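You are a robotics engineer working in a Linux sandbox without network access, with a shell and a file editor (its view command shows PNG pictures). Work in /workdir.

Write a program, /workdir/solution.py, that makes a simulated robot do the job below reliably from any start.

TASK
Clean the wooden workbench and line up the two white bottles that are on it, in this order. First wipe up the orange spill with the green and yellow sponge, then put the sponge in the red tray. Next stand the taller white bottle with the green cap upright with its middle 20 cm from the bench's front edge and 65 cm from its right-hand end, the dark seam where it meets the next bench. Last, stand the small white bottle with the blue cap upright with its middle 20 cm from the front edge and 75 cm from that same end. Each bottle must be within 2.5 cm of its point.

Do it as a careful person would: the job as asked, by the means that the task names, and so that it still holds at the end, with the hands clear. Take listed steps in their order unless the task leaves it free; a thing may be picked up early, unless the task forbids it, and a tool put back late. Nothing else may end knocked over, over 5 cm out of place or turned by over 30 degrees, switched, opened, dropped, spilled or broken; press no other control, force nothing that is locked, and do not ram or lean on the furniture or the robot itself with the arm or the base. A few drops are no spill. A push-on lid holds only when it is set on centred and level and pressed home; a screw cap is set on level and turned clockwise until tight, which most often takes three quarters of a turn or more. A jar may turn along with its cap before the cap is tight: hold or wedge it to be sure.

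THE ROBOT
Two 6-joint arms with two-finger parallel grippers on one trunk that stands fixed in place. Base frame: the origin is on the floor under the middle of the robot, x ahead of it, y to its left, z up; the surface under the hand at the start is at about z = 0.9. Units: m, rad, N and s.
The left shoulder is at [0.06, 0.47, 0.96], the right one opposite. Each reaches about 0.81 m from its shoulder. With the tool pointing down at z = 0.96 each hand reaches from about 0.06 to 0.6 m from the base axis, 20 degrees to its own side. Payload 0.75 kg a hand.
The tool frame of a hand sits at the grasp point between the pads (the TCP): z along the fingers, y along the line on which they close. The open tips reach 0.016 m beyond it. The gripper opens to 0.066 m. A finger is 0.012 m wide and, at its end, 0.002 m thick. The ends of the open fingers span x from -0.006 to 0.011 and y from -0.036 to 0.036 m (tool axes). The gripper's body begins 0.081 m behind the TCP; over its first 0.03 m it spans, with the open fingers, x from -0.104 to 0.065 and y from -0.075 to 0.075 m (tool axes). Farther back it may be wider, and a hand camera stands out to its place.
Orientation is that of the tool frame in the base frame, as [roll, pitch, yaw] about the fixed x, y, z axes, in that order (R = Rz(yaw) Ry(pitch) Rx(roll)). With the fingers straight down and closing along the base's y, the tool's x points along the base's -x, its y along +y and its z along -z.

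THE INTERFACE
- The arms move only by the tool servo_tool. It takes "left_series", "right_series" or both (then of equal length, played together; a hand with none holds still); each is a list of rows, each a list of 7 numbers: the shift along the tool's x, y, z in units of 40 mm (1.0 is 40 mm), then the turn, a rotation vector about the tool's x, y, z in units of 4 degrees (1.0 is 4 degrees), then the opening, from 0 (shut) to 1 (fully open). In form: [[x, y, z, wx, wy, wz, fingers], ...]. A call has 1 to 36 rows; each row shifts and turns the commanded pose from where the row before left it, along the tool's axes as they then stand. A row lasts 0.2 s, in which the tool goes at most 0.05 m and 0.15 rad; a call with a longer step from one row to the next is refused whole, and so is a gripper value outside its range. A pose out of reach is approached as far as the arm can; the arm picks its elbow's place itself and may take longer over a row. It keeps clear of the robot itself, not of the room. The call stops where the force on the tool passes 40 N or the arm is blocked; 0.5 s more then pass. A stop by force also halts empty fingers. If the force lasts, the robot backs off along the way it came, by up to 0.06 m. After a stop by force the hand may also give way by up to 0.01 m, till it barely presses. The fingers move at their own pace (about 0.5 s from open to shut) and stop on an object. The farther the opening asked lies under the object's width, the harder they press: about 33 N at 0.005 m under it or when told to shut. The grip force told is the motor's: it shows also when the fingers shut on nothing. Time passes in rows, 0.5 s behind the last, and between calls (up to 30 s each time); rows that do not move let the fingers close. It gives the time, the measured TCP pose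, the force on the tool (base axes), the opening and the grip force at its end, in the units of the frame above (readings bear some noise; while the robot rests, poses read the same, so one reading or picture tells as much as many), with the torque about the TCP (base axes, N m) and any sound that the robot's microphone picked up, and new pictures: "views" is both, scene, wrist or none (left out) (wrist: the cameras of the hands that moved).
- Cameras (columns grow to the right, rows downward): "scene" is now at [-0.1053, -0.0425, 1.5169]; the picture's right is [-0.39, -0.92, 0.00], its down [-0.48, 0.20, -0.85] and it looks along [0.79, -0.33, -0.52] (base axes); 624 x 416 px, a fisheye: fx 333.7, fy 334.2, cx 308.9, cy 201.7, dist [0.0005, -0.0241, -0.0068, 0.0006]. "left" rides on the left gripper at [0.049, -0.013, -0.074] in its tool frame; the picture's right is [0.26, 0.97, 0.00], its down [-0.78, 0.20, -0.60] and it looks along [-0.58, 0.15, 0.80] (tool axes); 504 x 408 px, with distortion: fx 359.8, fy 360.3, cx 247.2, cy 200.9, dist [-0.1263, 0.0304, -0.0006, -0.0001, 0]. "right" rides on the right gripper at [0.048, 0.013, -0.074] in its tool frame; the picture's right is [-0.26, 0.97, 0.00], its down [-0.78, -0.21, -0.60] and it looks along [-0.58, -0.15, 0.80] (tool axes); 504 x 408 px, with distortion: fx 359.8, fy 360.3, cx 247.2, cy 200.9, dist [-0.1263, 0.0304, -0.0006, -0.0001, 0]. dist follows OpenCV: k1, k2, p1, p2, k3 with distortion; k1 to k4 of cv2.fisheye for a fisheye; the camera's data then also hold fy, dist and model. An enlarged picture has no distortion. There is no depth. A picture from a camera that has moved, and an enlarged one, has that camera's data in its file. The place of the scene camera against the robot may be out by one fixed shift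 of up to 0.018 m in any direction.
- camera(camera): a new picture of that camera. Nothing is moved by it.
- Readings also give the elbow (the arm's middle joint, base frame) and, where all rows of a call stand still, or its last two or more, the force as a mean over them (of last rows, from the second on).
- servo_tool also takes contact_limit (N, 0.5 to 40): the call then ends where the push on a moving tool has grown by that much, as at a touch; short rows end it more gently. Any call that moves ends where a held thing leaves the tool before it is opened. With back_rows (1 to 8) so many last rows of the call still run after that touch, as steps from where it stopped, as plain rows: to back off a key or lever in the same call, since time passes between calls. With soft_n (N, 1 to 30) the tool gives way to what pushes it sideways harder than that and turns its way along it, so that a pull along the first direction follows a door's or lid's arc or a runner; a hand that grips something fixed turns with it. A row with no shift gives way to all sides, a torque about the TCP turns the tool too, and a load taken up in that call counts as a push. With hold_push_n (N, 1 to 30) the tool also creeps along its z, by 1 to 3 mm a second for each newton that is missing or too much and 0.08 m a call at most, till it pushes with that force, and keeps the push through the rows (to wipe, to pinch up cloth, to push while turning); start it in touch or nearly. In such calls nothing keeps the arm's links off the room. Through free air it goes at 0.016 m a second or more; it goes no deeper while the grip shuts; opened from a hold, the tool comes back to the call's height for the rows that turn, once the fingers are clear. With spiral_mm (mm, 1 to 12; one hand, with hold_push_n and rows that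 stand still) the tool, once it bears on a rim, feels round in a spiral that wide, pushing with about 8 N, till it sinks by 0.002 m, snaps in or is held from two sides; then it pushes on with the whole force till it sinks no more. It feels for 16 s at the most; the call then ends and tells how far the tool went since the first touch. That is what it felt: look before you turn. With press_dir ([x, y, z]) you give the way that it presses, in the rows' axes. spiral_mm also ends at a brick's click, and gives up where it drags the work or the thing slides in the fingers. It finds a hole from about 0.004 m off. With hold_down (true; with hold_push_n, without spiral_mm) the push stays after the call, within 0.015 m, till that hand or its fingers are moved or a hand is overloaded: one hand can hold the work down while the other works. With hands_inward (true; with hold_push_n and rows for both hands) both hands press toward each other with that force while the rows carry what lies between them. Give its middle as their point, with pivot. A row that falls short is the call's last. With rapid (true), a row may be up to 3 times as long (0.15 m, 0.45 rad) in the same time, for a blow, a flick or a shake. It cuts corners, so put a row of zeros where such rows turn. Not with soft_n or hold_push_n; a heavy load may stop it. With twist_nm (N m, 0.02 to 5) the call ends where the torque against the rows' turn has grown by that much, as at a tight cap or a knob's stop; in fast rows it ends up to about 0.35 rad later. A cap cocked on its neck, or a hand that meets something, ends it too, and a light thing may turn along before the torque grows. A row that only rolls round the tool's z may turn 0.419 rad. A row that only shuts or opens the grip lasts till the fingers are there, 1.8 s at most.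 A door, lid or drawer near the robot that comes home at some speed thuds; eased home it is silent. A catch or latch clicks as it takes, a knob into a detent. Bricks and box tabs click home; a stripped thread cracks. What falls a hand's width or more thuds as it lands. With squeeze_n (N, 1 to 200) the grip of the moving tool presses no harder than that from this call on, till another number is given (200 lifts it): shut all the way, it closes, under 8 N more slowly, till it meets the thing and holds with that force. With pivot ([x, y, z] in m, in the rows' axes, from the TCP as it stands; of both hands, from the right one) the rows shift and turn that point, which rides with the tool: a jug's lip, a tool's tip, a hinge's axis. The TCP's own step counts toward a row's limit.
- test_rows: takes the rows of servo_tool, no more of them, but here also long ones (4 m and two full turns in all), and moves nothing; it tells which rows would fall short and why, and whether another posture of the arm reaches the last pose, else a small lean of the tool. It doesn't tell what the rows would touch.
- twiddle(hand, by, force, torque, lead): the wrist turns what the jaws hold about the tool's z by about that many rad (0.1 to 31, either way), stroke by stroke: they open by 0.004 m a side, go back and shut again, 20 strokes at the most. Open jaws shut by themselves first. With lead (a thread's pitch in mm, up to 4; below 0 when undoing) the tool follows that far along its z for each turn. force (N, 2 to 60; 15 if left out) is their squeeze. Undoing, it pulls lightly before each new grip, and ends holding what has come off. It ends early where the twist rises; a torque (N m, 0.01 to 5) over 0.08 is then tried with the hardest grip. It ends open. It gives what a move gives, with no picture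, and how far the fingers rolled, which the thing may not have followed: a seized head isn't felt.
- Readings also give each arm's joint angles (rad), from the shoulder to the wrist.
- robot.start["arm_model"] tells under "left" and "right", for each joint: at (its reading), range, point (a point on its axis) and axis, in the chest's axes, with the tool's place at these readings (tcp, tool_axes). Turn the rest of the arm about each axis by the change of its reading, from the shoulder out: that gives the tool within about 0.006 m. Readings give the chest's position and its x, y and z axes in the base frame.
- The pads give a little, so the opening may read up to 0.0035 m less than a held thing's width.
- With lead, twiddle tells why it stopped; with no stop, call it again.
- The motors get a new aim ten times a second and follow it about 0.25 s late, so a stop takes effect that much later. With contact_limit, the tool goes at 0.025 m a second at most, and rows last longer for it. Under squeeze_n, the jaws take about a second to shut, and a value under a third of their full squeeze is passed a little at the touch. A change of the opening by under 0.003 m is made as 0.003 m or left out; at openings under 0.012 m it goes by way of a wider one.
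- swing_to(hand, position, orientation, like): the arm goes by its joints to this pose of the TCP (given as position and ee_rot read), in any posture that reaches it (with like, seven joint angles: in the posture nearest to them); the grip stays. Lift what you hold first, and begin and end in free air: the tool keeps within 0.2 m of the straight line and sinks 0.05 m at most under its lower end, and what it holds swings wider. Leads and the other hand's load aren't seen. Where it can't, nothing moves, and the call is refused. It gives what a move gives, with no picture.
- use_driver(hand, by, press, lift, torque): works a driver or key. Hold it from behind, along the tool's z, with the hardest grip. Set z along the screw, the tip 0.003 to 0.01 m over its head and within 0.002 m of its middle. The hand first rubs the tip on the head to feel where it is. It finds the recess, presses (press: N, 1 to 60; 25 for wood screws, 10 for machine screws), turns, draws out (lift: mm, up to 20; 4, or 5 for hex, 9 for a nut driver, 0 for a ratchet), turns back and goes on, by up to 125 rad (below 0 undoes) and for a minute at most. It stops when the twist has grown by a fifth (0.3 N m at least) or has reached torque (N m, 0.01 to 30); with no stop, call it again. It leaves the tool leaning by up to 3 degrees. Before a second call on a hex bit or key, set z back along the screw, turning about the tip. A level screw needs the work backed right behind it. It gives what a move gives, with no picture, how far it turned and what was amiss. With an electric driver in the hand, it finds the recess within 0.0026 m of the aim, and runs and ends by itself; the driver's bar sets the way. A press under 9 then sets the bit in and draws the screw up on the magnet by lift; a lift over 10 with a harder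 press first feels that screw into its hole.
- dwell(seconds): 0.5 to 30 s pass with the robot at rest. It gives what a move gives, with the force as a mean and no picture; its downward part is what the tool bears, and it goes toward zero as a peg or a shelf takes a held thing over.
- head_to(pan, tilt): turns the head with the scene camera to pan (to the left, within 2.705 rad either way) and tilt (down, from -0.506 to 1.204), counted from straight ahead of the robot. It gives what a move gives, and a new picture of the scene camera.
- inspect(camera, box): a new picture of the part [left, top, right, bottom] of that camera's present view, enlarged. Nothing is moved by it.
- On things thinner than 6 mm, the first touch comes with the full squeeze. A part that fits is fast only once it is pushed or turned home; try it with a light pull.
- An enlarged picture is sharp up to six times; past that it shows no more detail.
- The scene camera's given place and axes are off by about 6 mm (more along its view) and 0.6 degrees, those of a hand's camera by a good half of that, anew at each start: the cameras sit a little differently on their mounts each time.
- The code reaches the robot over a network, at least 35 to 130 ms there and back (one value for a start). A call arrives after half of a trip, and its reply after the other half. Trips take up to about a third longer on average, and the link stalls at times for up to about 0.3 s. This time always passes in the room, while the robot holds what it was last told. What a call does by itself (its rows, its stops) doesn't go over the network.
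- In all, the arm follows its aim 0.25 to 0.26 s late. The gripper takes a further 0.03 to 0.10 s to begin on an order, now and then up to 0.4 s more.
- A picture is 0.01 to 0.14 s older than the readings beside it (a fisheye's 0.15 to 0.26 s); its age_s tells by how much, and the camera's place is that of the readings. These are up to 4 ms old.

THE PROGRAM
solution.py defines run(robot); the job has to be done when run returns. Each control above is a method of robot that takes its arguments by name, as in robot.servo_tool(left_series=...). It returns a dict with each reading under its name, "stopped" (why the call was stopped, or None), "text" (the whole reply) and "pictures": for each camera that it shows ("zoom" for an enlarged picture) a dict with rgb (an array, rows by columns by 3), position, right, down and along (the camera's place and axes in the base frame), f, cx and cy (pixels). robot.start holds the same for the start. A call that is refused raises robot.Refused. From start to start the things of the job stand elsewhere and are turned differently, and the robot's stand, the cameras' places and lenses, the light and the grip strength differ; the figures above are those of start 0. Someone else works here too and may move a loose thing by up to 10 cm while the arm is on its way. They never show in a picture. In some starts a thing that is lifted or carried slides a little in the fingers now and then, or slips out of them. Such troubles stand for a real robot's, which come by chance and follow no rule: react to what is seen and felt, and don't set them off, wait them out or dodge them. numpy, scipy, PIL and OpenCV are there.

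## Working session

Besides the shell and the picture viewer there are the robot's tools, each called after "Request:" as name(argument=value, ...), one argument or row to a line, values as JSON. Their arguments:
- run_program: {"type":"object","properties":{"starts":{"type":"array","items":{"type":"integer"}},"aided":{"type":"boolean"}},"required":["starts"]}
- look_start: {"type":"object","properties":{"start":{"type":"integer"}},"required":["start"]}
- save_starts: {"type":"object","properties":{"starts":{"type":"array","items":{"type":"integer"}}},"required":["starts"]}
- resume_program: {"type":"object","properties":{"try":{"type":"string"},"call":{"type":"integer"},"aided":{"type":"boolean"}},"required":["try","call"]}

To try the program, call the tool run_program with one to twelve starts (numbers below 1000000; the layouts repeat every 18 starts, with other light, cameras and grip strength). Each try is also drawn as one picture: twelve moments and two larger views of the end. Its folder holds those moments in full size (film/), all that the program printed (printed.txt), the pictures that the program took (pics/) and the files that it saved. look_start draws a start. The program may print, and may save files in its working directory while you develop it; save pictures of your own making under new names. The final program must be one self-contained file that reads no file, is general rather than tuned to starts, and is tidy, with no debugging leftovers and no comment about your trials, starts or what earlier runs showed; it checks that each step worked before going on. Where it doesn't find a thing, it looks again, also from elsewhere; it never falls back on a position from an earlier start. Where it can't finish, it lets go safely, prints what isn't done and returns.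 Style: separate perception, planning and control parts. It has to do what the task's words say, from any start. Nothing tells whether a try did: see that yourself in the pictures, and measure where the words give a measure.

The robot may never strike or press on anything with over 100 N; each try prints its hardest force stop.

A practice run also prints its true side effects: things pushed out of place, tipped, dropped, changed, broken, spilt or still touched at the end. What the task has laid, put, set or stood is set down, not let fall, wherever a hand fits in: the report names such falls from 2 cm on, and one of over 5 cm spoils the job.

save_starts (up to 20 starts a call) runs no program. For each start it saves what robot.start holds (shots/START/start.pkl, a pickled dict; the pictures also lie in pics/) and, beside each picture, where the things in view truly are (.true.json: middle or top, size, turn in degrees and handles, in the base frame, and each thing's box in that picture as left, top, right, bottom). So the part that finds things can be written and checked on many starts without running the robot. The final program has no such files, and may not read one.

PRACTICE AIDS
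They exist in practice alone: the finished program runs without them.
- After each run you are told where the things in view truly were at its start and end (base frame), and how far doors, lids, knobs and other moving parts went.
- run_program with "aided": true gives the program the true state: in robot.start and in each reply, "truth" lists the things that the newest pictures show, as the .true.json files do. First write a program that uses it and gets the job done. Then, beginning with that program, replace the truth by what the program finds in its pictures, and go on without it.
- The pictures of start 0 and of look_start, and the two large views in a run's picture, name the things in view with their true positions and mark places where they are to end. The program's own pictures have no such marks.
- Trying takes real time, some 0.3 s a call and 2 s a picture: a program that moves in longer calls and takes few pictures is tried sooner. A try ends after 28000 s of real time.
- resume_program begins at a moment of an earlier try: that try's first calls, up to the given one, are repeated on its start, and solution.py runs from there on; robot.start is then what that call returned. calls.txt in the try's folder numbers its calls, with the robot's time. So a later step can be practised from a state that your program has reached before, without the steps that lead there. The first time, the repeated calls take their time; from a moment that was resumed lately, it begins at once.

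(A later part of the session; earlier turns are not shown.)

```bash
cd /workdir; ls; wc -l src/*.py; cat dev/build.sh; cat dev/sub.py; cat dev/exp6.py
```

```text
__pycache__
dev
pics
runs
shots
solution.py
src
start0
  212 src/a_geometry.py
  514 src/b_perception.py
  356 src/c_planning.py
  203 src/d_control.py
  366 src/e_job.py
 1651 total
#!/bin/bash
cd /workdir; cat src/*.py $@ > solution.py; python3 -m py_compile solution.py
A,B,C,D,E=['/workdir/src/'+n for n in ('a_geometry.py','b_perception.py','c_planning.py','d_control.py','e_job.py')]
def sub(p,a,b):
    s=open(p).read(); assert s.count(a)==1,(p,a,s.count(a)); open(p,'w').write(s.replace(a,b))
def between(p,a,b,new):
    s=open(p).read(); assert s.count(a)==1,(p,a,s.count(a)); i=s.index(a); j=s.index(b,i+1); open(p,'w').write(s[:i]+new+s[j:])


def run(robot):
    """Takes the sponge again and again."""
    px=_Proxy(robot); _proxy.append(px)
    job=Job(px); h=job.handler; rng=np.random.default_rng(int(robot.start['left_position'][1]*1e5)%1000+SEED)
    zs=[]; tops=[]
    orig=Arm._servo
    def servo(self,rows,**o):
        r=orig(self,rows,**o); t=px.truth.get('sponge')
        zs.append((round((t['centre'][2]-0.916)*1000),round(self.gap*1000),np.array(t['centre'])) if t else None)
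        tops.append(round((t['top_z']-0.932)*1000) if t and not self.is_gripping else None); return r
    Arm._servo=servo
    sh=Arm.shed_sponge
    def shed(self):
        zs.clear()
        try: sh(self)
        finally: _print('   shed',' '.join(f'{z[0]}'+'c'*(z[1]<60) for z in zs),'moved',round(np.linalg.norm((zs[-1][2]-zs[0][2])[:2])*1000))
    Arm.shed_sponge=shed
    st=Handler.straddle
    def straddle(self,arm,pick):
        tops.clear()
        try: st(self,arm,pick)
        finally: _print('   tip',max(t or 0 for t in tops),end='')
    Handler.straddle=straddle
    for i in range(CYCLES):
        try:
            job.look()
            pl=h.planner(SPONGE)
            pick=pl.wiping_pick(job.spill) if i%2==0 else pl.picks[rng.integers(min(4,len(pl.picks)))]
            pick=pick or pl.picks[0]
            arm=h.take(pick)
            pl=h.planner(SPONGE); ways=pl.ways_to_rest(job.kept_free); rng.shuffle(ways)
            plan=next(filter(None,(pl.carry(arm.shape,arm.pose,arm.load,r) for r in ways)))
            arm.move(plan[1],0.02); h.set_down(arm,plan[0])
        except Setback as e: print('Setback',e)
    h.clear_hands(job.kept_free); _log.close(); _pickle.dump(_sights, open('sights.pkl', 'wb'))
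SEED,CYCLES=0,6
```

```bash
cd /workdir; cat src/d_control.py
```

```text
# ======================================================================================
# Control: the head and the arms
# ======================================================================================

SHIFT_UNIT, TURN_UNIT = 0.04, np.radians(4)
MOST_ROWS, ROWS_PER_LEG = 36, 4


def turn_per_row(step):
    return min(4 * step + 0.02, 0.14)


class Head:
    """Takes pictures with the scene camera, whose pose is calibrated on the robot's deck."""

    def __init__(self, robot):
        self.robot = robot
        self.wide = None
        self.mount = IDENTITY

    def aim(self, pan, tilt):
        """Turns the head; returns whether the camera could be calibrated there."""
        self.wide = View(self.robot.head_to(pan=pan, tilt=tilt)["pictures"]["scene"])
        given = self.wide.camera
        true = calibrate_on_deck(self.wide)
        if true:
            self.mount = given.inverse() @ true
        self.wide.camera = given @ self.mount
        return true is not None

    def zoom(self, points):
        """An enlarged view that takes in the points."""
        pixels = self.wide.project(points)
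        low = np.clip(pixels.min(axis=0), 0, self.wide.size - 61)
        high = np.clip(pixels.max(axis=0), low + 60, self.wide.size - 1)
        reply = self.robot.inspect(camera="scene", box=[int(value) for value in (*low, *high)])
        return View(reply["pictures"]["zoom"], self.wide.camera)


class Arm:
    """Moves one hand. Its poses are the motors' readings, corrected by what its camera has seen."""

    def __init__(self, robot, side):
        self.robot, self.side = robot, side
        self.shape = ArmShape(robot.start, side)
        self.reading = robot.start
        self.opening = 1.0
        self.correction = IDENTITY
        self.camera_mount = None
        self.load = None
        self.astride = False

    def _read(self, name):
        return self.reading[f"{self.side}_{name}"]

    @property
    def motor_pose(self):
        return Pose(np.array(self._read("position"), float),
                    Rotation.from_euler("xyz", self._read("ee_rot")).as_matrix())

    @property
    def pose(self):
        return self.motor_pose @ self.correction

    @property
    def gap(self):
        return self._read("finger_gap")

    @property
    def is_gripping(self):
        return self.gap > 0.012 and self._read("grip_force") > 2

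    def _servo(self, rows, **options):
        """Plays rows; returns why they were stopped, or None."""
        series = [[float(value) for value in row] for row in rows]
        self.reading = self.robot.servo_tool(**{f"{self.side}_series": series}, **options)
        return self.reading["stopped"]

    def _rows(self, poses):
        changes = [before.inverse() @ after for before, after in zip([self.motor_pose] + poses, poses)]
        return [[*change.position / SHIFT_UNIT, *IDENTITY.rotation_to(change) / TURN_UNIT, self.opening]
                for change in changes]

    def _check_load(self):
        """Tightens the grip and makes sure that the load is still in it."""
        if self.load:
            self.set_fingers(self.opening * FULL_GAP)
            if not self.is_gripping:
                name, self.load = self.load.thing.name, None
                raise Setback(f"the {name} slipped out of the hand")

    def follow(self, waypoints, step=0.03, **options):
        """Goes through the waypoints once."""
        ahead = [waypoint @ self.correction.inverse() for waypoint in waypoints]
        for _ in range(5):
            poses = self.motor_pose.steps_through(ahead, step, turn_per_row(step))
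            rows = self._rows(poses)
            for first in range(0, len(rows), MOST_ROWS):
                stopped = self._servo(rows[first:first + MOST_ROWS], **options)
                if stopped or not self.is_gripping:
                    self._check_load()
                if stopped:
                    break
            else:
                return
            # A soft load that gives in the grip also stops the call, although it is still held.
            if "held thing" not in stopped:
                break
            distances = [self.motor_pose.distance_to(pose) for pose in poses[first:first + MOST_ROWS]]
            ahead = poses[first + np.argmin(distances):]
        raise Setback(f"the {self.side} hand was {stopped}")

    def move(self, waypoints, step=0.03, tolerance=0.008):
        """Goes through the waypoints in short legs, each of which makes up for what the soft joints fell short."""
        poses, end = self.pose.steps_through(waypoints, step, turn_per_row(step)), waypoints[-1]
        for first in range(0, len(poses), ROWS_PER_LEG):
            self.follow(poses[first:first + ROWS_PER_LEG], step)
        for _ in range(3):
            if not self.pose.is_near(end, tolerance, 0.05):
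                self.follow([end], step)
        if self.pose.distance_to(end) > 0.02:
            raise Setback(f"the {self.side} hand did not get where it should")

    def rise(self, height):
        """Goes straight up. A hand that has been pressing down first has to take its push back."""
        top = self.pose.position[2] + height
        for _ in range(6):
            missing = top - self.pose.position[2]
            if missing < 0.006:
                return
            self.follow([self.pose.shifted(missing * UP)], 0.01)

    def lower(self, end, overrun):
        """Goes down a little at a time till the load's support holds the hand up, or by the overrun past the end.

        The joints are soft, so the hand's staying behind its orders shows a touch better than its force does.
        """
        self.follow([end.shifted(0.008 * UP)], 0.008)
        stalls = 0
        for _ in range(10):
            before = self.pose.position[2] - end.position[2]
            self.follow([end.shifted((before - 0.006) * UP)], 0.003)
            height = self.pose.position[2] - end.position[2]
            stalls = stalls + 1 if before - height < 0.0025 else 0
            if height < -overrun or stalls >= (1 if height < 0.003 else 3):
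                return

    def rub(self, strokes, force):
        self.follow(strokes, 0.015, hold_push_n=force, press_dir=list(-UP @ self.motor_pose.axes))

    def set_fingers(self, gap):
        self.opening = gap / FULL_GAP
        for _ in range(4):
            if not self._servo([[0] * 6 + [self.opening]] * 2):
                return

    def centred(self, pose):
        """The pose of a thing after the fingers have pushed it to midway between them."""
        return pose.shifted(-self.pose.inverse().apply(pose.position)[1] * self.pose.axes[:, 1])

    def grip(self, thing, pose, gap):
        self.set_fingers(gap)
        if not self.is_gripping:
            raise Setback(f"the fingers missed the {thing.name}")
        self.load = Load(thing, self.pose.inverse() @ self.centred(pose))

    def let_go(self):
        self.load = None
        if self.opening < 1:
            self.set_fingers(FULL_GAP)

    def shed_sponge(self):
        """Leaves the sponge, which may stay wedged between the open fingers: shut near its top, they slide off it."""
        self.let_go()
        self.rise(0.018)
        self.set_fingers(0)
        if self.is_gripping:
            raise Setback("the sponge stays between the fingers")
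        self.astride = False
        self.rise(0.025)
        self.let_go()

    def view(self):
        """A picture from the hand's camera, placed by its calibrated mount."""
        view = View(self.robot.camera(camera=self.side)["pictures"][self.side])
        view.camera = self.motor_pose.inverse() @ view.camera
        if self.camera_mount is None and self.gap > FULL_GAP - 0.002:
            self.camera_mount = calibrate_on_fingers(view, self.gap)
        view.camera = self.pose @ (self.camera_mount or view.camera)
        return view

    def sight(self, thing, expected, search=True):
        return sight_from_hand(self.view(), thing, expected, self.pose, self.gap, search)

    def align_with(self, thing, pose, most_shift):
        """Corrects the hand's pose by where its camera sees a thing whose pose is known."""
        seen = self.sight(thing, pose)
        hand = seen and pose @ seen.inverse() @ self.pose
        if not hand or not hand.is_near(self.pose, most_shift, 0.25):
            raise Setback(f"the hand's camera does not see the {thing.name} where it was")
        self.correction = self.motor_pose.inverse() @ hand
```

```bash
cd /workdir; cat src/e_job.py
```

```text
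# ======================================================================================
# The job: keeping track of the things, handling them, and the steps in their order
# ======================================================================================

FROM_FRONT = 0.20
FROM_SEAM = {TALL_BOTTLE: 0.65, SMALL_BOTTLE: 0.75}
NEAR_ENOUGH = 0.013
SPONGE_SQUEEZE, WIPING_FORCE = 0.43, 3
MOST_ROUNDS = 24

HEAD_AIMS = ((-0.1, 1.14), (-0.25, 1.2), (0.05, 1.2), (-0.1, 1.0))
WORK_AREA = [(0.2, 0, BENCH_Z), (0.66, 0, BENCH_Z), (0.4, -0.46, BENCH_Z), (0.4, 0.4, BENCH_Z)]
SEAM_AREA = list(product((0.2, 0.55), (-0.9, -0.55), (BENCH_Z,)))
THINGS = (SMALL_BOTTLE, TALL_BOTTLE, TRAY, SPONGE)
NO_POINTS = np.zeros((0, 3))


def surroundings(point, reach=0.12):
    return point * (1, 1, 0) + list(product((-reach, reach), (-reach, reach), (BENCH_Z, BENCH_Z + 0.1)))


class Lookout:
    """Keeps track of where everything is."""

    def __init__(self, head, arms):
        self.head, self.arms = head, arms
        self.scene = None
        self.seen_by_head = ()

    def _find_bench(self):
        for pan, tilt in HEAD_AIMS:
            if self.head.aim(pan, tilt):
                front = find_bench_front(self.head.wide)
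                corner = front and find_bench_corner(self.head.zoom(SEAM_AREA), front)
                if corner:
                    return corner
        raise Setback("the bench's front edge and seam were not found")

    def _hidden(self, view, thing, places):
        """Where the arms or other things may cover a thing."""
        balls = np.vstack([arm.shape.balls([arm.pose])[0] for arm in self.arms])
        return arm_mask(view, balls) | cover_of(view, thing, places)

    def _locate(self, view, places):
        """Adds the missing things that the head's view shows, each measured in a close look."""
        for thing in THINGS * 2:
            pose = None if thing in places else find_thing(view, thing, self._hidden(view, thing, places))
            if pose:
                close = self.head.zoom(surroundings(pose.position))
                places[thing] = refit(close, thing, pose, self._hidden(close, thing, places))[0]

    def _close_views(self):
        for y in (0, 0.33, -0.33):
            yield self.head.zoom(surroundings(np.array([0.42, y, BENCH_Z]), 0.21))

    def _hand_views(self):
        """Views from the sides, each with the mask of the fingers in it. The hands must be parked."""
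        for arm in self.arms:
            for vantage in arm.shape.vantages:
                arm.follow([vantage])
                view = arm.view()
                fingers = finger_mask(view, arm.pose, arm.gap)
                arm.follow([arm.shape.park])
                yield view, fingers

    def survey(self):
        """Finds everything anew, with the hands parked."""
        corner = self.scene.corner if self.scene else self._find_bench()
        overview, places = self.head.zoom(WORK_AREA), {}
        for view in chain([overview], self._close_views()):
            self._locate(view, places)
            if len(places) == len(THINGS):
                break
        self.seen_by_head = tuple(places)
        for view, fingers in self._hand_views() if len(places) < len(THINGS) else ():
            found = {thing: find_thing(view, thing, fingers) for thing in THINGS if thing not in places}
            places.update({thing: pose for thing, pose in found.items() if pose})
            if len(places) == len(THINGS):
                break
        else:
            missing = [thing.name for thing in THINGS if thing not in places]
            if missing:
                raise Setback("not found: " + ", ".join(missing))
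        self.scene = Scene(corner, places, find_clutter(overview, corner, places))

    def notice_moves(self):
        """Follows up the things that have been moved since they were last seen; returns whether there are any."""
        view, before = self.head.zoom(WORK_AREA), self.scene.places
        held = {arm.load.thing: arm.pose @ arm.load.hold for arm in self.arms if arm.load}
        watched = [thing for thing in self.seen_by_head
                   if thing not in held and (thing is TRAY or not self.scene.in_tray(before[thing].position))]
        bare = {thing: bare_share(view, thing, before[thing]) for thing in watched}
        places = {thing: pose for thing, pose in {**before, **held}.items() if bare.get(thing, 0) < 0.08}
        self._locate(view, places)
        moved = {}
        for thing in watched:
            if thing not in places and bare[thing] > 0.3:
                raise Setback(f"the {thing.name} is no longer where it was")
            if thing in places and displacement(thing, before[thing], places[thing]) > 0.012:
                moved[thing] = places[thing]
        self.scene = replace(self.scene, places={**before, **moved})
        return bool(moved)

    def find_spill(self):
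        """Points all over the spill, with the hands parked."""
        overview = self.head.zoom(WORK_AREA)
        for view in chain([overview], self._close_views(), (view for view, _ in self._hand_views())):
            patches = find_orange(view, self.scene.corner, 5e-4)
            if patches:
                return patches[0]
        raise Setback("the spill was not found")

    def find_residue(self, spill):
        """The points of the bench, on and round the spill, that are orange now."""
        patches = find_orange(self.head.zoom(surroundings(spill.mean(axis=0))), self.scene.corner, 2e-5)
        near = cKDTree(spill)
        return np.vstack([NO_POINTS] + [patch for patch in patches if near.query(patch)[0].min() < 0.015])


class Handler:
    """Takes, carries and sets down things."""

    def __init__(self, robot):
        self.arms = {side: Arm(robot, side) for side in ("left", "right")}
        self.lookout = Lookout(Head(robot), list(self.arms.values()))
        self.failed_picks = []

    def planner(self, thing=None, scene=None):
        shapes = [arm.shape for arm in self.arms.values()]
        return Planner(scene or self.lookout.scene, shapes, thing, self.failed_picks)

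    def park(self, arm):
        """Draws the empty hand back and up, and takes it out of the head's view of the bench."""
        if arm.pose.position[2] < BENCH_Z + 0.17:
            arm.follow([backed(arm.pose, STANDOFF)], 0.015)
            arm.follow([arm.pose.shifted((BENCH_Z + 0.22 - arm.pose.position[2]) * UP)])
        arm.correction = IDENTITY
        if arm.pose.distance_to(arm.shape.park) > 0.03:
            way = self.lookout.scene and self.planner().route(arm.shape, arm.pose, arm.shape.park)
            arm.follow(way or [arm.shape.park])

    def clear_hands(self, shunned):
        """Sets down what is still held, away from the shunned points, and parks the hands."""
        for arm in self.arms.values():
            if arm.load:
                self.get_rid_of_load(arm, shunned)
            if arm.astride:
                arm.shed_sponge()
            arm.let_go()
            self.park(arm)

    def get_rid_of_load(self, arm, shunned):
        load = arm.load
        planner = self.planner(load.thing)
        plans = (planner.carry(arm.shape, arm.pose, load, rests) for rests in planner.ways_to_rest(shunned))
        try:
            hand, way = next(filter(None, plans))
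            arm.move(way, 0.02)
        except (StopIteration, Setback):
            lowest = (arm.pose @ load.hold).apply(load.thing.skin)[:, 2].min()
            hand = arm.pose.shifted((BENCH_Z - lowest) * UP)
        if arm.load:
            self.set_down(arm, hand)

    def reach_for(self, pick):
        """Brings the open fingers round a thing; returns the arm that does it."""
        arm, thing = self.arms[pick.shape.side], pick.load.thing
        pose = self.lookout.scene.places[thing]
        self.failed_picks.append(pick)
        way = self.planner().route(pick.shape, arm.pose, backed(pick.hand, STANDOFF))
        if way is None:
            raise Setback(f"there is no free way to the {thing.name}")
        arm.move(way)
        if self.lookout.notice_moves():
            raise Setback("something has been moved")
        arm.align_with(thing, pose, most_shift=0.035)
        arm.move([backed(pick.hand, 0.05)], 0.015, tolerance=0.004)
        arm.align_with(thing, pose, most_shift=0.012)
        if thing is SPONGE and not SPONGE.is_on_edge(pose):
            self.straddle(arm, pick)
        else:
            arm.follow([pick.hand], 0.01)
        return arm

    def straddle(self, arm, pick):
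        above, beside, *nudges, down = self.planner(SPONGE).straddle(pick)
        arm.move([above], 0.01, tolerance=0.003)
        arm.move([beside], 0.005, tolerance=0.003)
        for nudge in nudges:
            arm.follow([nudge], 0.004)
        seen = arm.sight(SPONGE, arm.centred(self.lookout.scene.places[SPONGE]), search=False)
        if seen and seen.distance_to(arm.centred(seen)) > 0.005:
            arm.rise(LIFT)
            raise Setback("the sponge is not between the fingers")
        arm.astride = True
        arm.move([down], 0.005, tolerance=0.004)

    def take(self, pick):
        """Grips and lifts a thing; returns the arm that holds it."""
        arm, thing = self.reach_for(pick), pick.load.thing
        pose = self.lookout.scene.places[thing]
        arm.grip(thing, pose, SPONGE_SQUEEZE * SPONGE.extent(pose)[1] if thing is SPONGE else 0)
        arm.rise(LIFT)
        self.failed_picks.remove(pick)
        return arm

    def bring(self, arm, rests):
        """Carries the load to above one of the rests that the scene offers; returns the hand's pose to set it down."""
        for _ in range(3):
            plan = self.planner(arm.load.thing).carry(arm.shape, arm.pose, arm.load, rests(self.lookout.scene))
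            if plan is None:
                break
            hand, way = plan
            arm.move(way, 0.02)
            if not self.lookout.notice_moves():
                return hand
        raise Setback(f"there is no free way for the {arm.load.thing.name}")

    def set_down(self, arm, hand):
        if arm.load.thing is SPONGE:
            # The fingertips reach nearly as low as the sponge, so they are kept off the support.
            arm.lower(hand.shifted(0.005 * UP), overrun=0)
            arm.shed_sponge()
        else:
            arm.lower(hand, overrun=0.012)
            arm.let_go()

    def plan(self, thing, choose, shunned):
        """What choose(planner) finds; if it finds nothing, the thing or a bottle is first put elsewhere."""
        choice = choose(self.planner(thing))
        for mover in () if choice else dict.fromkeys((thing, SMALL_BOTTLE, TALL_BOTTLE)):
            aside = self.planner(mover).put_aside(shunned, lambda scene: choose(self.planner(thing, scene)))
            if aside:
                pick, rests = aside
                arm = self.take(pick)
                self.set_down(arm, self.bring(arm, lambda scene: rests))
                self.park(arm)
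                self.lookout.survey()
                choice = choose(self.planner(thing))
                break
        if choice is None:
            raise Setback(f"no hand can bring the {thing.name} to its place")
        return choice

    def relocate(self, thing, rests, shunned):
        arm = self.take(self.plan(thing, lambda planner: planner.transfer(rests(planner.scene)), shunned))
        self.set_down(arm, self.bring(arm, rests))

    def lay_sponge_flat(self, shunned):
        pick, push = self.plan(SPONGE, Planner.toppling, shunned)
        self.reach_for(pick).move([pick.hand.shifted(push)], 0.008)

    def rub_over(self, arm, points):
        planner = self.planner(SPONGE)
        plan = planner.strokes(arm.shape, arm.load, points)
        way = plan and planner.route(arm.shape, arm.pose, plan[1][0].shifted(LIFT * UP), arm.load)
        if not way:
            raise Setback("there is no free way to the spill")
        strokes = plan[1]
        arm.move(way, 0.02)
        if self.lookout.notice_moves():
            raise Setback("something has been moved")
        arm.follow(strokes[:1], 0.008)
        arm.rub(strokes[1:], WIPING_FORCE)
        arm.rise(LIFT)


class Job:
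    """Looks, does the first step that is not done, and looks again, till all are done."""

    def __init__(self, robot):
        self.setbacks = (Setback, robot.Refused)
        self.handler = Handler(robot)
        self.lookout = self.handler.lookout
        self.spill = self.residue = None
        self.has_rubbed = False
        self.stood = ()

    def goal_of(self, bottle):
        return self.lookout.scene.corner.apply((FROM_FRONT, FROM_SEAM[bottle], 0))

    @property
    def kept_free(self):
        """The points where nothing is to be put aside."""
        if self.spill is None:
            return NO_POINTS
        return np.vstack([self.spill] + [self.goal_of(bottle) for bottle in BOTTLES])

    def look(self):
        self.handler.clear_hands(self.kept_free)
        self.lookout.survey()
        if self.spill is None:
            self.spill = self.residue = self.lookout.find_spill()
        elif self.has_rubbed and not self.stood:
            self.residue = self.lookout.find_residue(self.spill)

    def wipe(self):
        """Wipes till no orange is left, looking each time with the sponge over the tray, and leaves it there."""
        handler = self.handler
        pick = handler.plan(SPONGE, lambda planner: planner.wiping_pick(self.residue), self.kept_free)
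        arm = handler.take(pick)
        for _ in range(3):
            handler.rub_over(arm, self.residue)
            self.has_rubbed = True
            hand = handler.bring(arm, Scene.rests_in_tray)
            self.residue = self.lookout.find_residue(self.spill)
            if not len(self.residue):
                handler.set_down(arm, hand)
                return
        raise Setback("some of the spill is left")

    def stow_sponge(self):
        self.handler.relocate(SPONGE, Scene.rests_in_tray, self.kept_free)

    def stand(self, bottle):
        self.stood = BOTTLES[:BOTTLES.index(bottle) + 1]
        self.handler.relocate(bottle, lambda scene: standing_on(self.goal_of(bottle)), self.kept_free)

    def is_wiped(self):
        return self.has_rubbed and not len(self.residue)

    def is_stowed(self):
        scene = self.lookout.scene
        pose = scene.places[SPONGE]
        return self.has_rubbed and not SPONGE.is_on_edge(pose) and scene.in_tray(pose.apply(SPONGE.skin), slack=0.01)

    def is_stood(self, bottle):
        """Whether the bottle has been stood in its turn and is on its point."""
        if bottle not in self.stood:
            return False
        pose = self.lookout.scene.places[bottle]
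        return stands(pose) and np.linalg.norm(pose.position - self.goal_of(bottle)) < NEAR_ENOUGH

    def open_steps(self):
        """The steps that are not done, in their order, as (words, action)."""
        steps = [("wiping up the spill", self.wipe, self.is_wiped()),
                 ("putting the sponge in the red tray", self.stow_sponge, self.is_stowed())]
        steps += [(f"standing the {bottle.name} on its point", partial(self.stand, bottle), self.is_stood(bottle))
                  for bottle in BOTTLES]
        return [(words, action) for words, action, done in steps if not done]

    def do(self):
        for rounds_left in reversed(range(MOST_ROUNDS)):
            try:
                self.look()
                steps = self.open_steps()
                if not steps:
                    print("The job is done.")
                    return
                # The last rounds only clear the hands and look.
                if rounds_left < 2:
                    continue
                if SPONGE.is_on_edge(self.lookout.scene.places[SPONGE]):
                    self.handler.lay_sponge_flat(self.kept_free)
                else:
                    _, action = steps[0]
                    action()
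            except self.setbacks as setback:
                print(f"Setback: {setback}.")
        print("Not done: " + "; ".join(words for words, _ in self.open_steps()) + ".")


def run(robot):
    Job(robot).do()
```

```bash
cd /workdir; cat src/c_planning.py
```

```text
# ======================================================================================
# Planning: what the arms reach, what they keep clear of, and which way they go
# ======================================================================================

STANDOFF, LIFT = 0.08, 0.02
SPONGE_GRIP_DEPTH, TOPPLING_PUSH = 0.006, 0.055
FREE_DEPTH = 0.38  # Machines stand on the bench beyond this distance from its front edge.
HEADINGS = np.radians(np.arange(-180, 180, 12))
# How far the leading fingertip is outside the sponge's side and under its top, and how the hand leans.
STRADDLE = ((0.009, -0.012, 0.4), (0.009, 0.008, 0.4), (0.001, 0.008, 0.4), (-0.003, 0.008, 0.32),
            (-0.005, 0.008, 0.22), (-0.007, 0.008, 0.11), (-0.009, 0.009, 0.0))
WIPING_PATTERN = np.array([(-1, -1), (-1, 1), (0, 1), (0, -1), (1, -1), (1, 1),
                           (-1, 1), (-1, 0), (1, 0), (1, -1), (-1, -1), (0, 0)])


def tool_pose(position, heading, tilt):
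    """A hand whose fingers point down and are then swung toward the heading by the tilt."""
    axes = turn(heading * UP) @ turn((0, -tilt, 0)) @ np.diag([-1.0, 1.0, -1.0])
    return Pose(np.asarray(position, float), axes)


def backed(hand, distance):
    return hand.shifted(-distance * hand.axes[:, 2])


def stands(pose):
    return pose.lean < 0.5


def stacked(poses):
    return np.array([pose.position for pose in poses]), np.array([pose.axes for pose in poses])


def dot(a, b):
    return (a * b).sum(axis=-1)


@dataclass(frozen=True, eq=False)
class Scene:
    """The bench's front right corner, the poses of the job's things, and points on other clutter."""
    corner: Pose
    places: dict
    clutter: np.ndarray

    def having(self, thing, pose):
        return replace(self, places={**self.places, thing: pose})

    def in_tray(self, points, slack=0.0):
        return (abs(self.places[TRAY].inverse().apply(points)[..., :2]) < TRAY.inside / 2 + slack).all()

    def rests_in_tray(self):
        tray = self.places[TRAY]
        headings = heading_of(tray.axes[:, 0]) + np.radians([q + a for q in range(0, 360, 90) for a in (-12, 0, 12)])
        return [rest for x, y in ((0, 0), (0.012, 0), (-0.012, 0), (0, 0.012), (0, -0.012))
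                for rest in lying_on(SPONGE, self.places[SPONGE], tray.apply((x, y, TRAY.floor)), headings)]


@dataclass(frozen=True, eq=False)
class Load:
    """A held thing with its pose in the tool frame."""
    thing: object
    hold: Pose

    def hand_at(self, pose):
        return pose @ self.hold.inverse()

    def stays_up(self, hands):
        """Whether it keeps off the bench while the hand goes through these poses."""
        lowest = [(hand @ self.hold).apply(self.thing.skin)[:, 2].min() for hand in hands]
        return min(lowest) > min(lowest[0], lowest[-1], BENCH_Z + 0.012) - 0.003


class ArmShape:
    """An arm's reach and the room that it takes."""

    def __init__(self, start, side):
        model = start["arm_model"][side]
        shoulder, elbow, wrist = (np.array(model["point"][joint]) for joint in (1, 3, 5))
        self.side = side
        self.shoulder = shoulder + start["chest position"]
        self.upper, self.fore, self.hand = np.linalg.norm([elbow - shoulder, wrist - elbow, model["tcp"] - wrist], axis=1)
        sign = 1 if side == "left" else -1
        self.park = tool_pose((0.27, sign * 0.485 - 0.035, 1.15), 0, 0)
        self.vantages = [tool_pose((0.4, sign * y, 1.15), -sign * np.pi / 2, 0) for y in (0.4, 0.15)]
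        fingers = [(0.004, s * (FULL_GAP / 2 + y), z, r) for s in (-1, 1) for y, z, r in (
            (-0.003, 0.011, 0.006), (-0.001, 0, 0.009), (0.002, -0.015, 0.012), (0.005, -0.035, 0.016),
            (0.012, -0.06, 0.02))]
        rail = [(0, y, -0.1, 0.026) for y in (-0.054, -0.018, 0.018, 0.054)]
        mounts = [(0.049, -sign * 0.013, -0.08, 0.02), (-0.045, 0, -0.1, 0.03), (-0.085, 0, -0.09, 0.032)]
        self.hand_balls = np.array(fingers + rail + mounts + [(0, 0, z, 0.04) for z in (-0.13, -0.165, -0.2)])

    def _elbows_and_wrists(self, positions, axes):
        wrists = positions - self.hand * axes[:, :, 2]
        spans = np.linalg.norm(wrists - self.shoulder, axis=1, keepdims=True)
        outward = (wrists - self.shoulder) / spans
        along = np.minimum((self.upper**2 - self.fore**2 + spans**2) / (2 * spans), self.upper)
        upward = unit(UP - outward * outward[:, 2:])
        return self.shoulder + along * outward + np.sqrt((self.upper**2 - along**2).clip(0)) * upward, wrists

    def ease(self, poses):
        """How freely the arm reaches each pose: 1 is with ease, below 0 is not at all."""
        positions, axes = stacked(poses)
        elbows, wrists = self._elbows_and_wrists(positions, axes)
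        forearm, fingers, closing = unit(wrists - elbows), axes[:, :, 2], axes[:, :, 1]
        elbow_axis, wrist_axis = unit(np.cross(UP, wrists - self.shoulder)), unit(np.cross(forearm, fingers))
        span = np.linalg.norm(wrists - self.shoulder, axis=1)
        bend, swivel, roll = (np.arccos(dot(a, b).clip(-1, 1))
                              for a, b in ((forearm, fingers), (elbow_axis, wrist_axis), (wrist_axis, closing)))
        return np.min([(self.upper + self.fore - 0.01 - span) / 0.03, (span - 0.2) / 0.05, (bend - 0.25) / 0.2,
                       (2.1 - bend) / 0.2, (1.9 - swivel) / 0.6, (2.9 - roll) / 0.3], axis=0).clip(max=1)

    def comfort(self, hand):
        """From 0 down: the further the hand is turned from facing away from the shoulder, the lower."""
        facing = heading_of(hand.axes[:, 1]) - np.pi / 2
        return -0.35 * abs(wrapped(facing - heading_of(hand.position - self.shoulder)))

    def balls(self, poses):
        """For each pose, balls (x, y, z, radius) that fill the hand and the forearm."""
        positions, axes = stacked(poses)
        elbows, wrists = self._elbows_and_wrists(positions, axes)
        hand = positions[:, None] + self.hand_balls[:, :3] @ axes.transpose(0, 2, 1)
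        forearm = wrists[:, None] + np.linspace(0.15, 1, 6)[:, None] * (elbows - wrists)[:, None]
        radii = np.tile(np.append(self.hand_balls[:, 3], [0.035] * 6), (len(poses), 1))
        return np.dstack([np.hstack([hand, forearm]), radii])


def grasps(thing, pose):
    """Hand poses that take the thing as it stands or lies, each with how much it is liked."""
    if thing is SPONGE:
        point = pose.position + (SPONGE.extent(pose)[2] / 2 - SPONGE_GRIP_DEPTH) * UP
        headings = heading_of(pose.axes[:, 0]) + np.array([0, np.pi])
        tilts, liked = (-20, 0, 12, 20, 25, 30, 38), 25
    elif stands(pose):
        point, headings, tilts, liked = pose.apply(thing.grip_height * UP), HEADINGS, (15, 25, 35, 45, 52, 58), 45
    else:
        point = pose.apply(thing.grip_height * UP) + 0.003 * UP
        headings = heading_of(pose.axes[:, 2]) + np.array([0, np.pi])
        tilts, liked = (-45, -35, 0, 20, 35, 45), 35
    return [(tool_pose(point, heading, np.radians(tilt)), -abs(tilt - liked) / 60)
            for heading in headings for tilt in tilts]


def standing_on(point):
    return [Pose.level(point, heading) for heading in HEADINGS]


def lying_on(thing, pose, point, headings=HEADINGS):
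    """Poses of a thing that lies on a point, turned to each heading, with the same side down as now."""
    if thing is SPONGE:
        return [SPONGE.laid(pose, point, heading) for heading in headings]
    return [Pose(point + thing.radius * UP - thing.height / 2 * direction, axes_along(direction))
            for direction in map(level_direction, headings)]


@dataclass(frozen=True, eq=False)
class Pick:
    shape: ArmShape
    hand: Pose
    load: Load
    score: float

    def is_like(self, other):
        return self.shape is other.shape and self.hand.is_near(other.hand, 0.02, 0.3)


class Planner:
    """Plans how to handle one thing among all the others. Picks that have failed are tried last."""

    def __init__(self, scene, shapes, thing=None, failed=()):
        self.scene, self.shapes, self.thing, self.failed = scene, shapes, thing, failed
        self.pose = scene.places.get(thing)
        skins = [pose.apply(other.skin) for other, pose in scene.places.items() if other is not thing]
        self.obstacles = cKDTree(np.vstack(skins + [scene.clutter]))

    def clearance(self, points):
        return self.obstacles.query(points, distance_upper_bound=0.12)[0]

    def merit(self, shape, poses, load=None, ample=0.022):
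        """For each hand pose the lesser of its ease and its clearance: 1 is ample, below 0 is impossible."""
        merit = shape.ease(poses)
        reached = np.flatnonzero(merit > -0.5)
        if len(reached):
            poses = [poses[i] for i in reached]
            balls = shape.balls(poses)
            clearance = (self.clearance(balls[..., :3]) - balls[..., 3]).min(axis=1)
            if load:
                skin = load.hold.apply(load.thing.skin[::3])
                carried = self.clearance(np.array([pose.apply(skin) for pose in poses]))
                clearance = np.minimum(clearance, carried.min(axis=1))
            x, _, z, radius = balls[:, balls[0, :, 3] > 0.015].T
            within = np.minimum(z - BENCH_Z, self.scene.corner.position[0] + FREE_DEPTH - x) - radius
            merit[reached] = np.min([merit[reached], (clearance - 0.005) / ample, within.min(axis=0) / 0.015], axis=0)
        return merit

    def stop_merit(self, shape, hands, load=None):
        """How well the hand can stand at each pose, come and go along its fingers, and lift its load."""
        merit = self.merit(shape, hands, load)
        for index in np.flatnonzero(merit > 0):
            hand = hands[index]
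            passing = [backed(hand, STANDOFF * share) for share in (0.33, 0.67, 1)] + [hand.shifted(LIFT * UP)]
            merit[index] = min(merit[index], self.merit(shape, passing).min())
        return merit

    def route(self, shape, start, end, load=None):
        """Waypoints that lead safely from start to end, low down with a load; or None."""
        rotation = start.rotation_to(end)
        rotations = [rotation] + [rotation - 2 * np.pi * unit(rotation)] * int(np.linalg.norm(rotation) > 2)
        sideways = unit(np.cross(UP, end.position - start.position))
        detours = sorted(((6 + 2 * steep if load else 0.5) * rise + 2 * abs(sidestep), rise, steep, sidestep)
                         for rise, steep in [(0, False), *product((0.025, 0.05, 0.09, 0.14), (False, True))]
                         for sidestep in (0, 0.05, -0.05, 0.1, -0.1, 0.16, -0.16))
        least_cost, best = np.inf, None
        for (cost, rise, steep, sidestep), rotation in product(detours, rotations):
            if cost > least_cost:
                break
            top = min(start.position[2], end.position[2]) + rise
            first, last = (pose.shifted(max(top - pose.position[2], 0) * UP) for pose in (start, end))
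            middle = Pose((first.position + last.position) / 2 + sidestep * sideways, turn(rotation / 2) @ start.axes)
            waypoints = [first] * steep + [middle, last, end]
            poses = [start] + start.steps_through(waypoints, 0.015, 0.15)
            merit = self.merit(shape, poses, load, ample=0.04)
            cost += 0.5 * ((1 - merit) ** 3).sum()
            if cost < least_cost and merit.min() > min(merit[0], 0) - 0.05 and (not load or load.stays_up(poses)):
                least_cost, best = cost, waypoints
        return best

    @cached_property
    def picks(self):
        """The possible ways to take the thing, best first."""
        hands, likings = zip(*grasps(self.thing, self.pose))
        picks = [Pick(shape, hand, Load(self.thing, hand.inverse() @ self.pose), merit + liking + shape.comfort(hand))
                 for shape in self.shapes
                 for merit, liking, hand in zip(self.stop_merit(shape, hands), likings, hands) if merit > 0]
        picks = [replace(pick, score=pick.score - 0.5 * sum(map(pick.is_like, self.failed))) for pick in picks]
        return sorted(picks, key=lambda pick: -pick.score)

    def set_downs(self, shape, load, rests):
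        """The hand poses that leave the load in one of the rests, with their scores, best first."""
        hands = [load.hand_at(rest) for rest in rests]
        scored = [(merit + shape.comfort(hand), hand)
                  for merit, hand in zip(self.stop_merit(shape, hands, load), hands) if merit > 0]
        return sorted(scored, key=lambda entry: -entry[0])

    def carry(self, shape, start, load, rests):
        """The hand pose that leaves the load in a rest, and the way to just above it; or None."""
        for _, hand in self.set_downs(shape, load, rests)[:4]:
            height = TRAY.height + 0.015 if self.scene.in_tray(hand.apply(load.hold.position)) else LIFT
            way = self.route(shape, start, hand.shifted(height * UP), load)
            if way:
                return hand, way
        return None

    def transfer(self, rests):
        """The best pick from which one arm can bring the thing to one of the rests, or None."""
        options = []
        for pick in self.picks:
            if options and pick.score + 1 < max(score for score, _ in options):
                break
            set_downs = self.set_downs(pick.shape, pick.load, rests)
            if set_downs:
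                options.append((pick.score + set_downs[0][0], pick))
        for _, pick in sorted(options, key=lambda option: -option[0])[:5]:
            if self.carry(pick.shape, pick.hand.shifted(LIFT * UP), pick.load, rests):
                return pick
        return None

    def free_spots(self, shunned):
        """Open places on the bench, away from the shunned points, nearest to the thing first."""
        front = self.scene.corner.position[0]
        spots = bench_grid((front + 0.075, -0.35), (front + 0.26, 0.36), 0.035).reshape(-1, 3)
        room = np.minimum(self.clearance(spots + 0.03 * UP), cKDTree(shunned).query(spots)[0])
        cost = np.linalg.norm(spots - self.pose.position, axis=1) + 0.5 * abs(spots[:, 1]) - 4 * room.clip(max=0.12)
        return [spots[i] for i in np.argsort(cost) if room[i] > 0.075]

    def ways_to_rest(self, shunned):
        """Lists of poses in which the thing can rest on the free spots; the poses of a list are alike."""
        spots = self.free_spots(shunned)[:24:2]
        lying = [[rest] for spot in spots for rest in lying_on(self.thing, self.pose, spot, HEADINGS[::3])]
        if self.thing is SPONGE:
            return lying
        return [standing_on(spot) for spot in spots] + ([] if stands(self.pose) else lying)

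    def put_aside(self, shunned, helps):
        """A pick and the rests that bring the thing to a free spot, where it helps the scene; or None."""
        for rests in self.ways_to_rest(shunned) if self.picks else ():
            pick = self.transfer(rests)
            if pick and helps(self.scene.having(self.thing, rests[0])):
                return pick, rests
        return None

    def straddle(self, pick):
        """Hand poses that bring the fingers down round the sponge, which is nearly as broad as they open.

        The hand leans so that one fingertip goes down first, well outside the sponge. That finger keeps
        nudging the sponge while the hand rights itself, which leaves all the spare room to the other one.
        """
        _, breadth, height = SPONGE.extent(self.pose)

        def led_by(side):
            across = side * pick.hand.axes[:, 1]
            edge = self.pose.position + breadth / 2 * across + height / 2 * UP
            poses = []
            for outside, depth, lean in STRADDLE:
                axes = turn(lean * np.cross(UP, across)) @ pick.hand.axes
                tip = min((axes @ (x, side * FULL_GAP / 2, 0.016) for x in (-0.002, 0.011)), key=lambda v: v[2])
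                poses.append(Pose(edge + outside * across - depth * UP - tip, axes))
            return poses + [pick.hand.shifted(-0.011 * across)]

        return max(led_by(1), led_by(-1), key=lambda poses: self.merit(pick.shape, poses, pick.load).sum())

    def toppling(self):
        """A pick of the sponge on its edge whose open hand can push it over, green face up if possible; or None."""
        for side, pick in product((-1, 1), self.picks):
            push = side * TOPPLING_PUSH * self.pose.axes[:, 2]
            landing = np.vstack([self.pose.apply(SPONGE.skin) + share * push for share in (0.6, 1.2)])
            hands = [pick.hand.shifted(share * push) for share in (0.5, 1)]
            on_bench = landing[:, 0].min() > self.scene.corner.position[0] + 0.01
            if on_bench and self.clearance(landing).min() > 0.01 and self.stop_merit(pick.shape, hands).min() > 0:
                return pick, push
        return None

    def strokes(self, shape, load, spill):
        """A score and the hand poses that rub the sponge to and fro over the spill's points; or None."""
        middle, size = (spill.min(axis=0) + spill.max(axis=0)) / 2, SPONGE.extent(self.pose)[:2]
        shares, best = np.linspace(1, 0, 6), None
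        for rest in lying_on(SPONGE, self.pose, middle):
            centre, level = load.hand_at(rest), turn(heading_of(rest.axes[:, 0]) * UP)[:, :2]
            if shape.ease([centre])[0] < -0.5:
                continue
            spots = (spill - middle) @ level
            sweep = np.maximum(abs(spots).max(axis=0) + 0.025 - size / 2, 0.022)
            offsets, merits = [], []
            for corner in WIPING_PATTERN * sweep:
                merit = self.merit(shape, [centre.shifted(level @ corner * share) for share in shares], load)
                if merit.max() > 0.2:
                    offsets.append(corner * shares[np.argmax(merit > 0.2)])
                    merits.append(merit[np.argmax(merit > 0.2)])
            if len(offsets) < 4:
                continue
            overhang = (size / 2 - abs(spots[:, None] - np.array(offsets))).min(axis=2).max(axis=1)
            score = 4 * np.mean((overhang / 0.015).clip(0, 1)) - 4 + np.mean(merits) + shape.comfort(centre)
            if (overhang > 0).mean() > 0.7 and (best is None or score > best[0]):
                best = (score, [centre.shifted(level @ offset) for offset in offsets])
        return best

    def wiping_pick(self, spill):
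        """The best pick of the sponge for wiping, if possible one that also takes it to the tray; or None."""
        options, rests = [], self.scene.rests_in_tray()
        for pick in self.picks[:12]:
            strokes = self.strokes(pick.shape, pick.load, spill)
            if strokes:
                onward = [1.5 + score for score, _ in self.set_downs(pick.shape, pick.load, rests)]
                options.append((pick.score + strokes[0] + max(onward, default=0), pick))
        return max(options, key=lambda option: option[0])[1] if options else None
```

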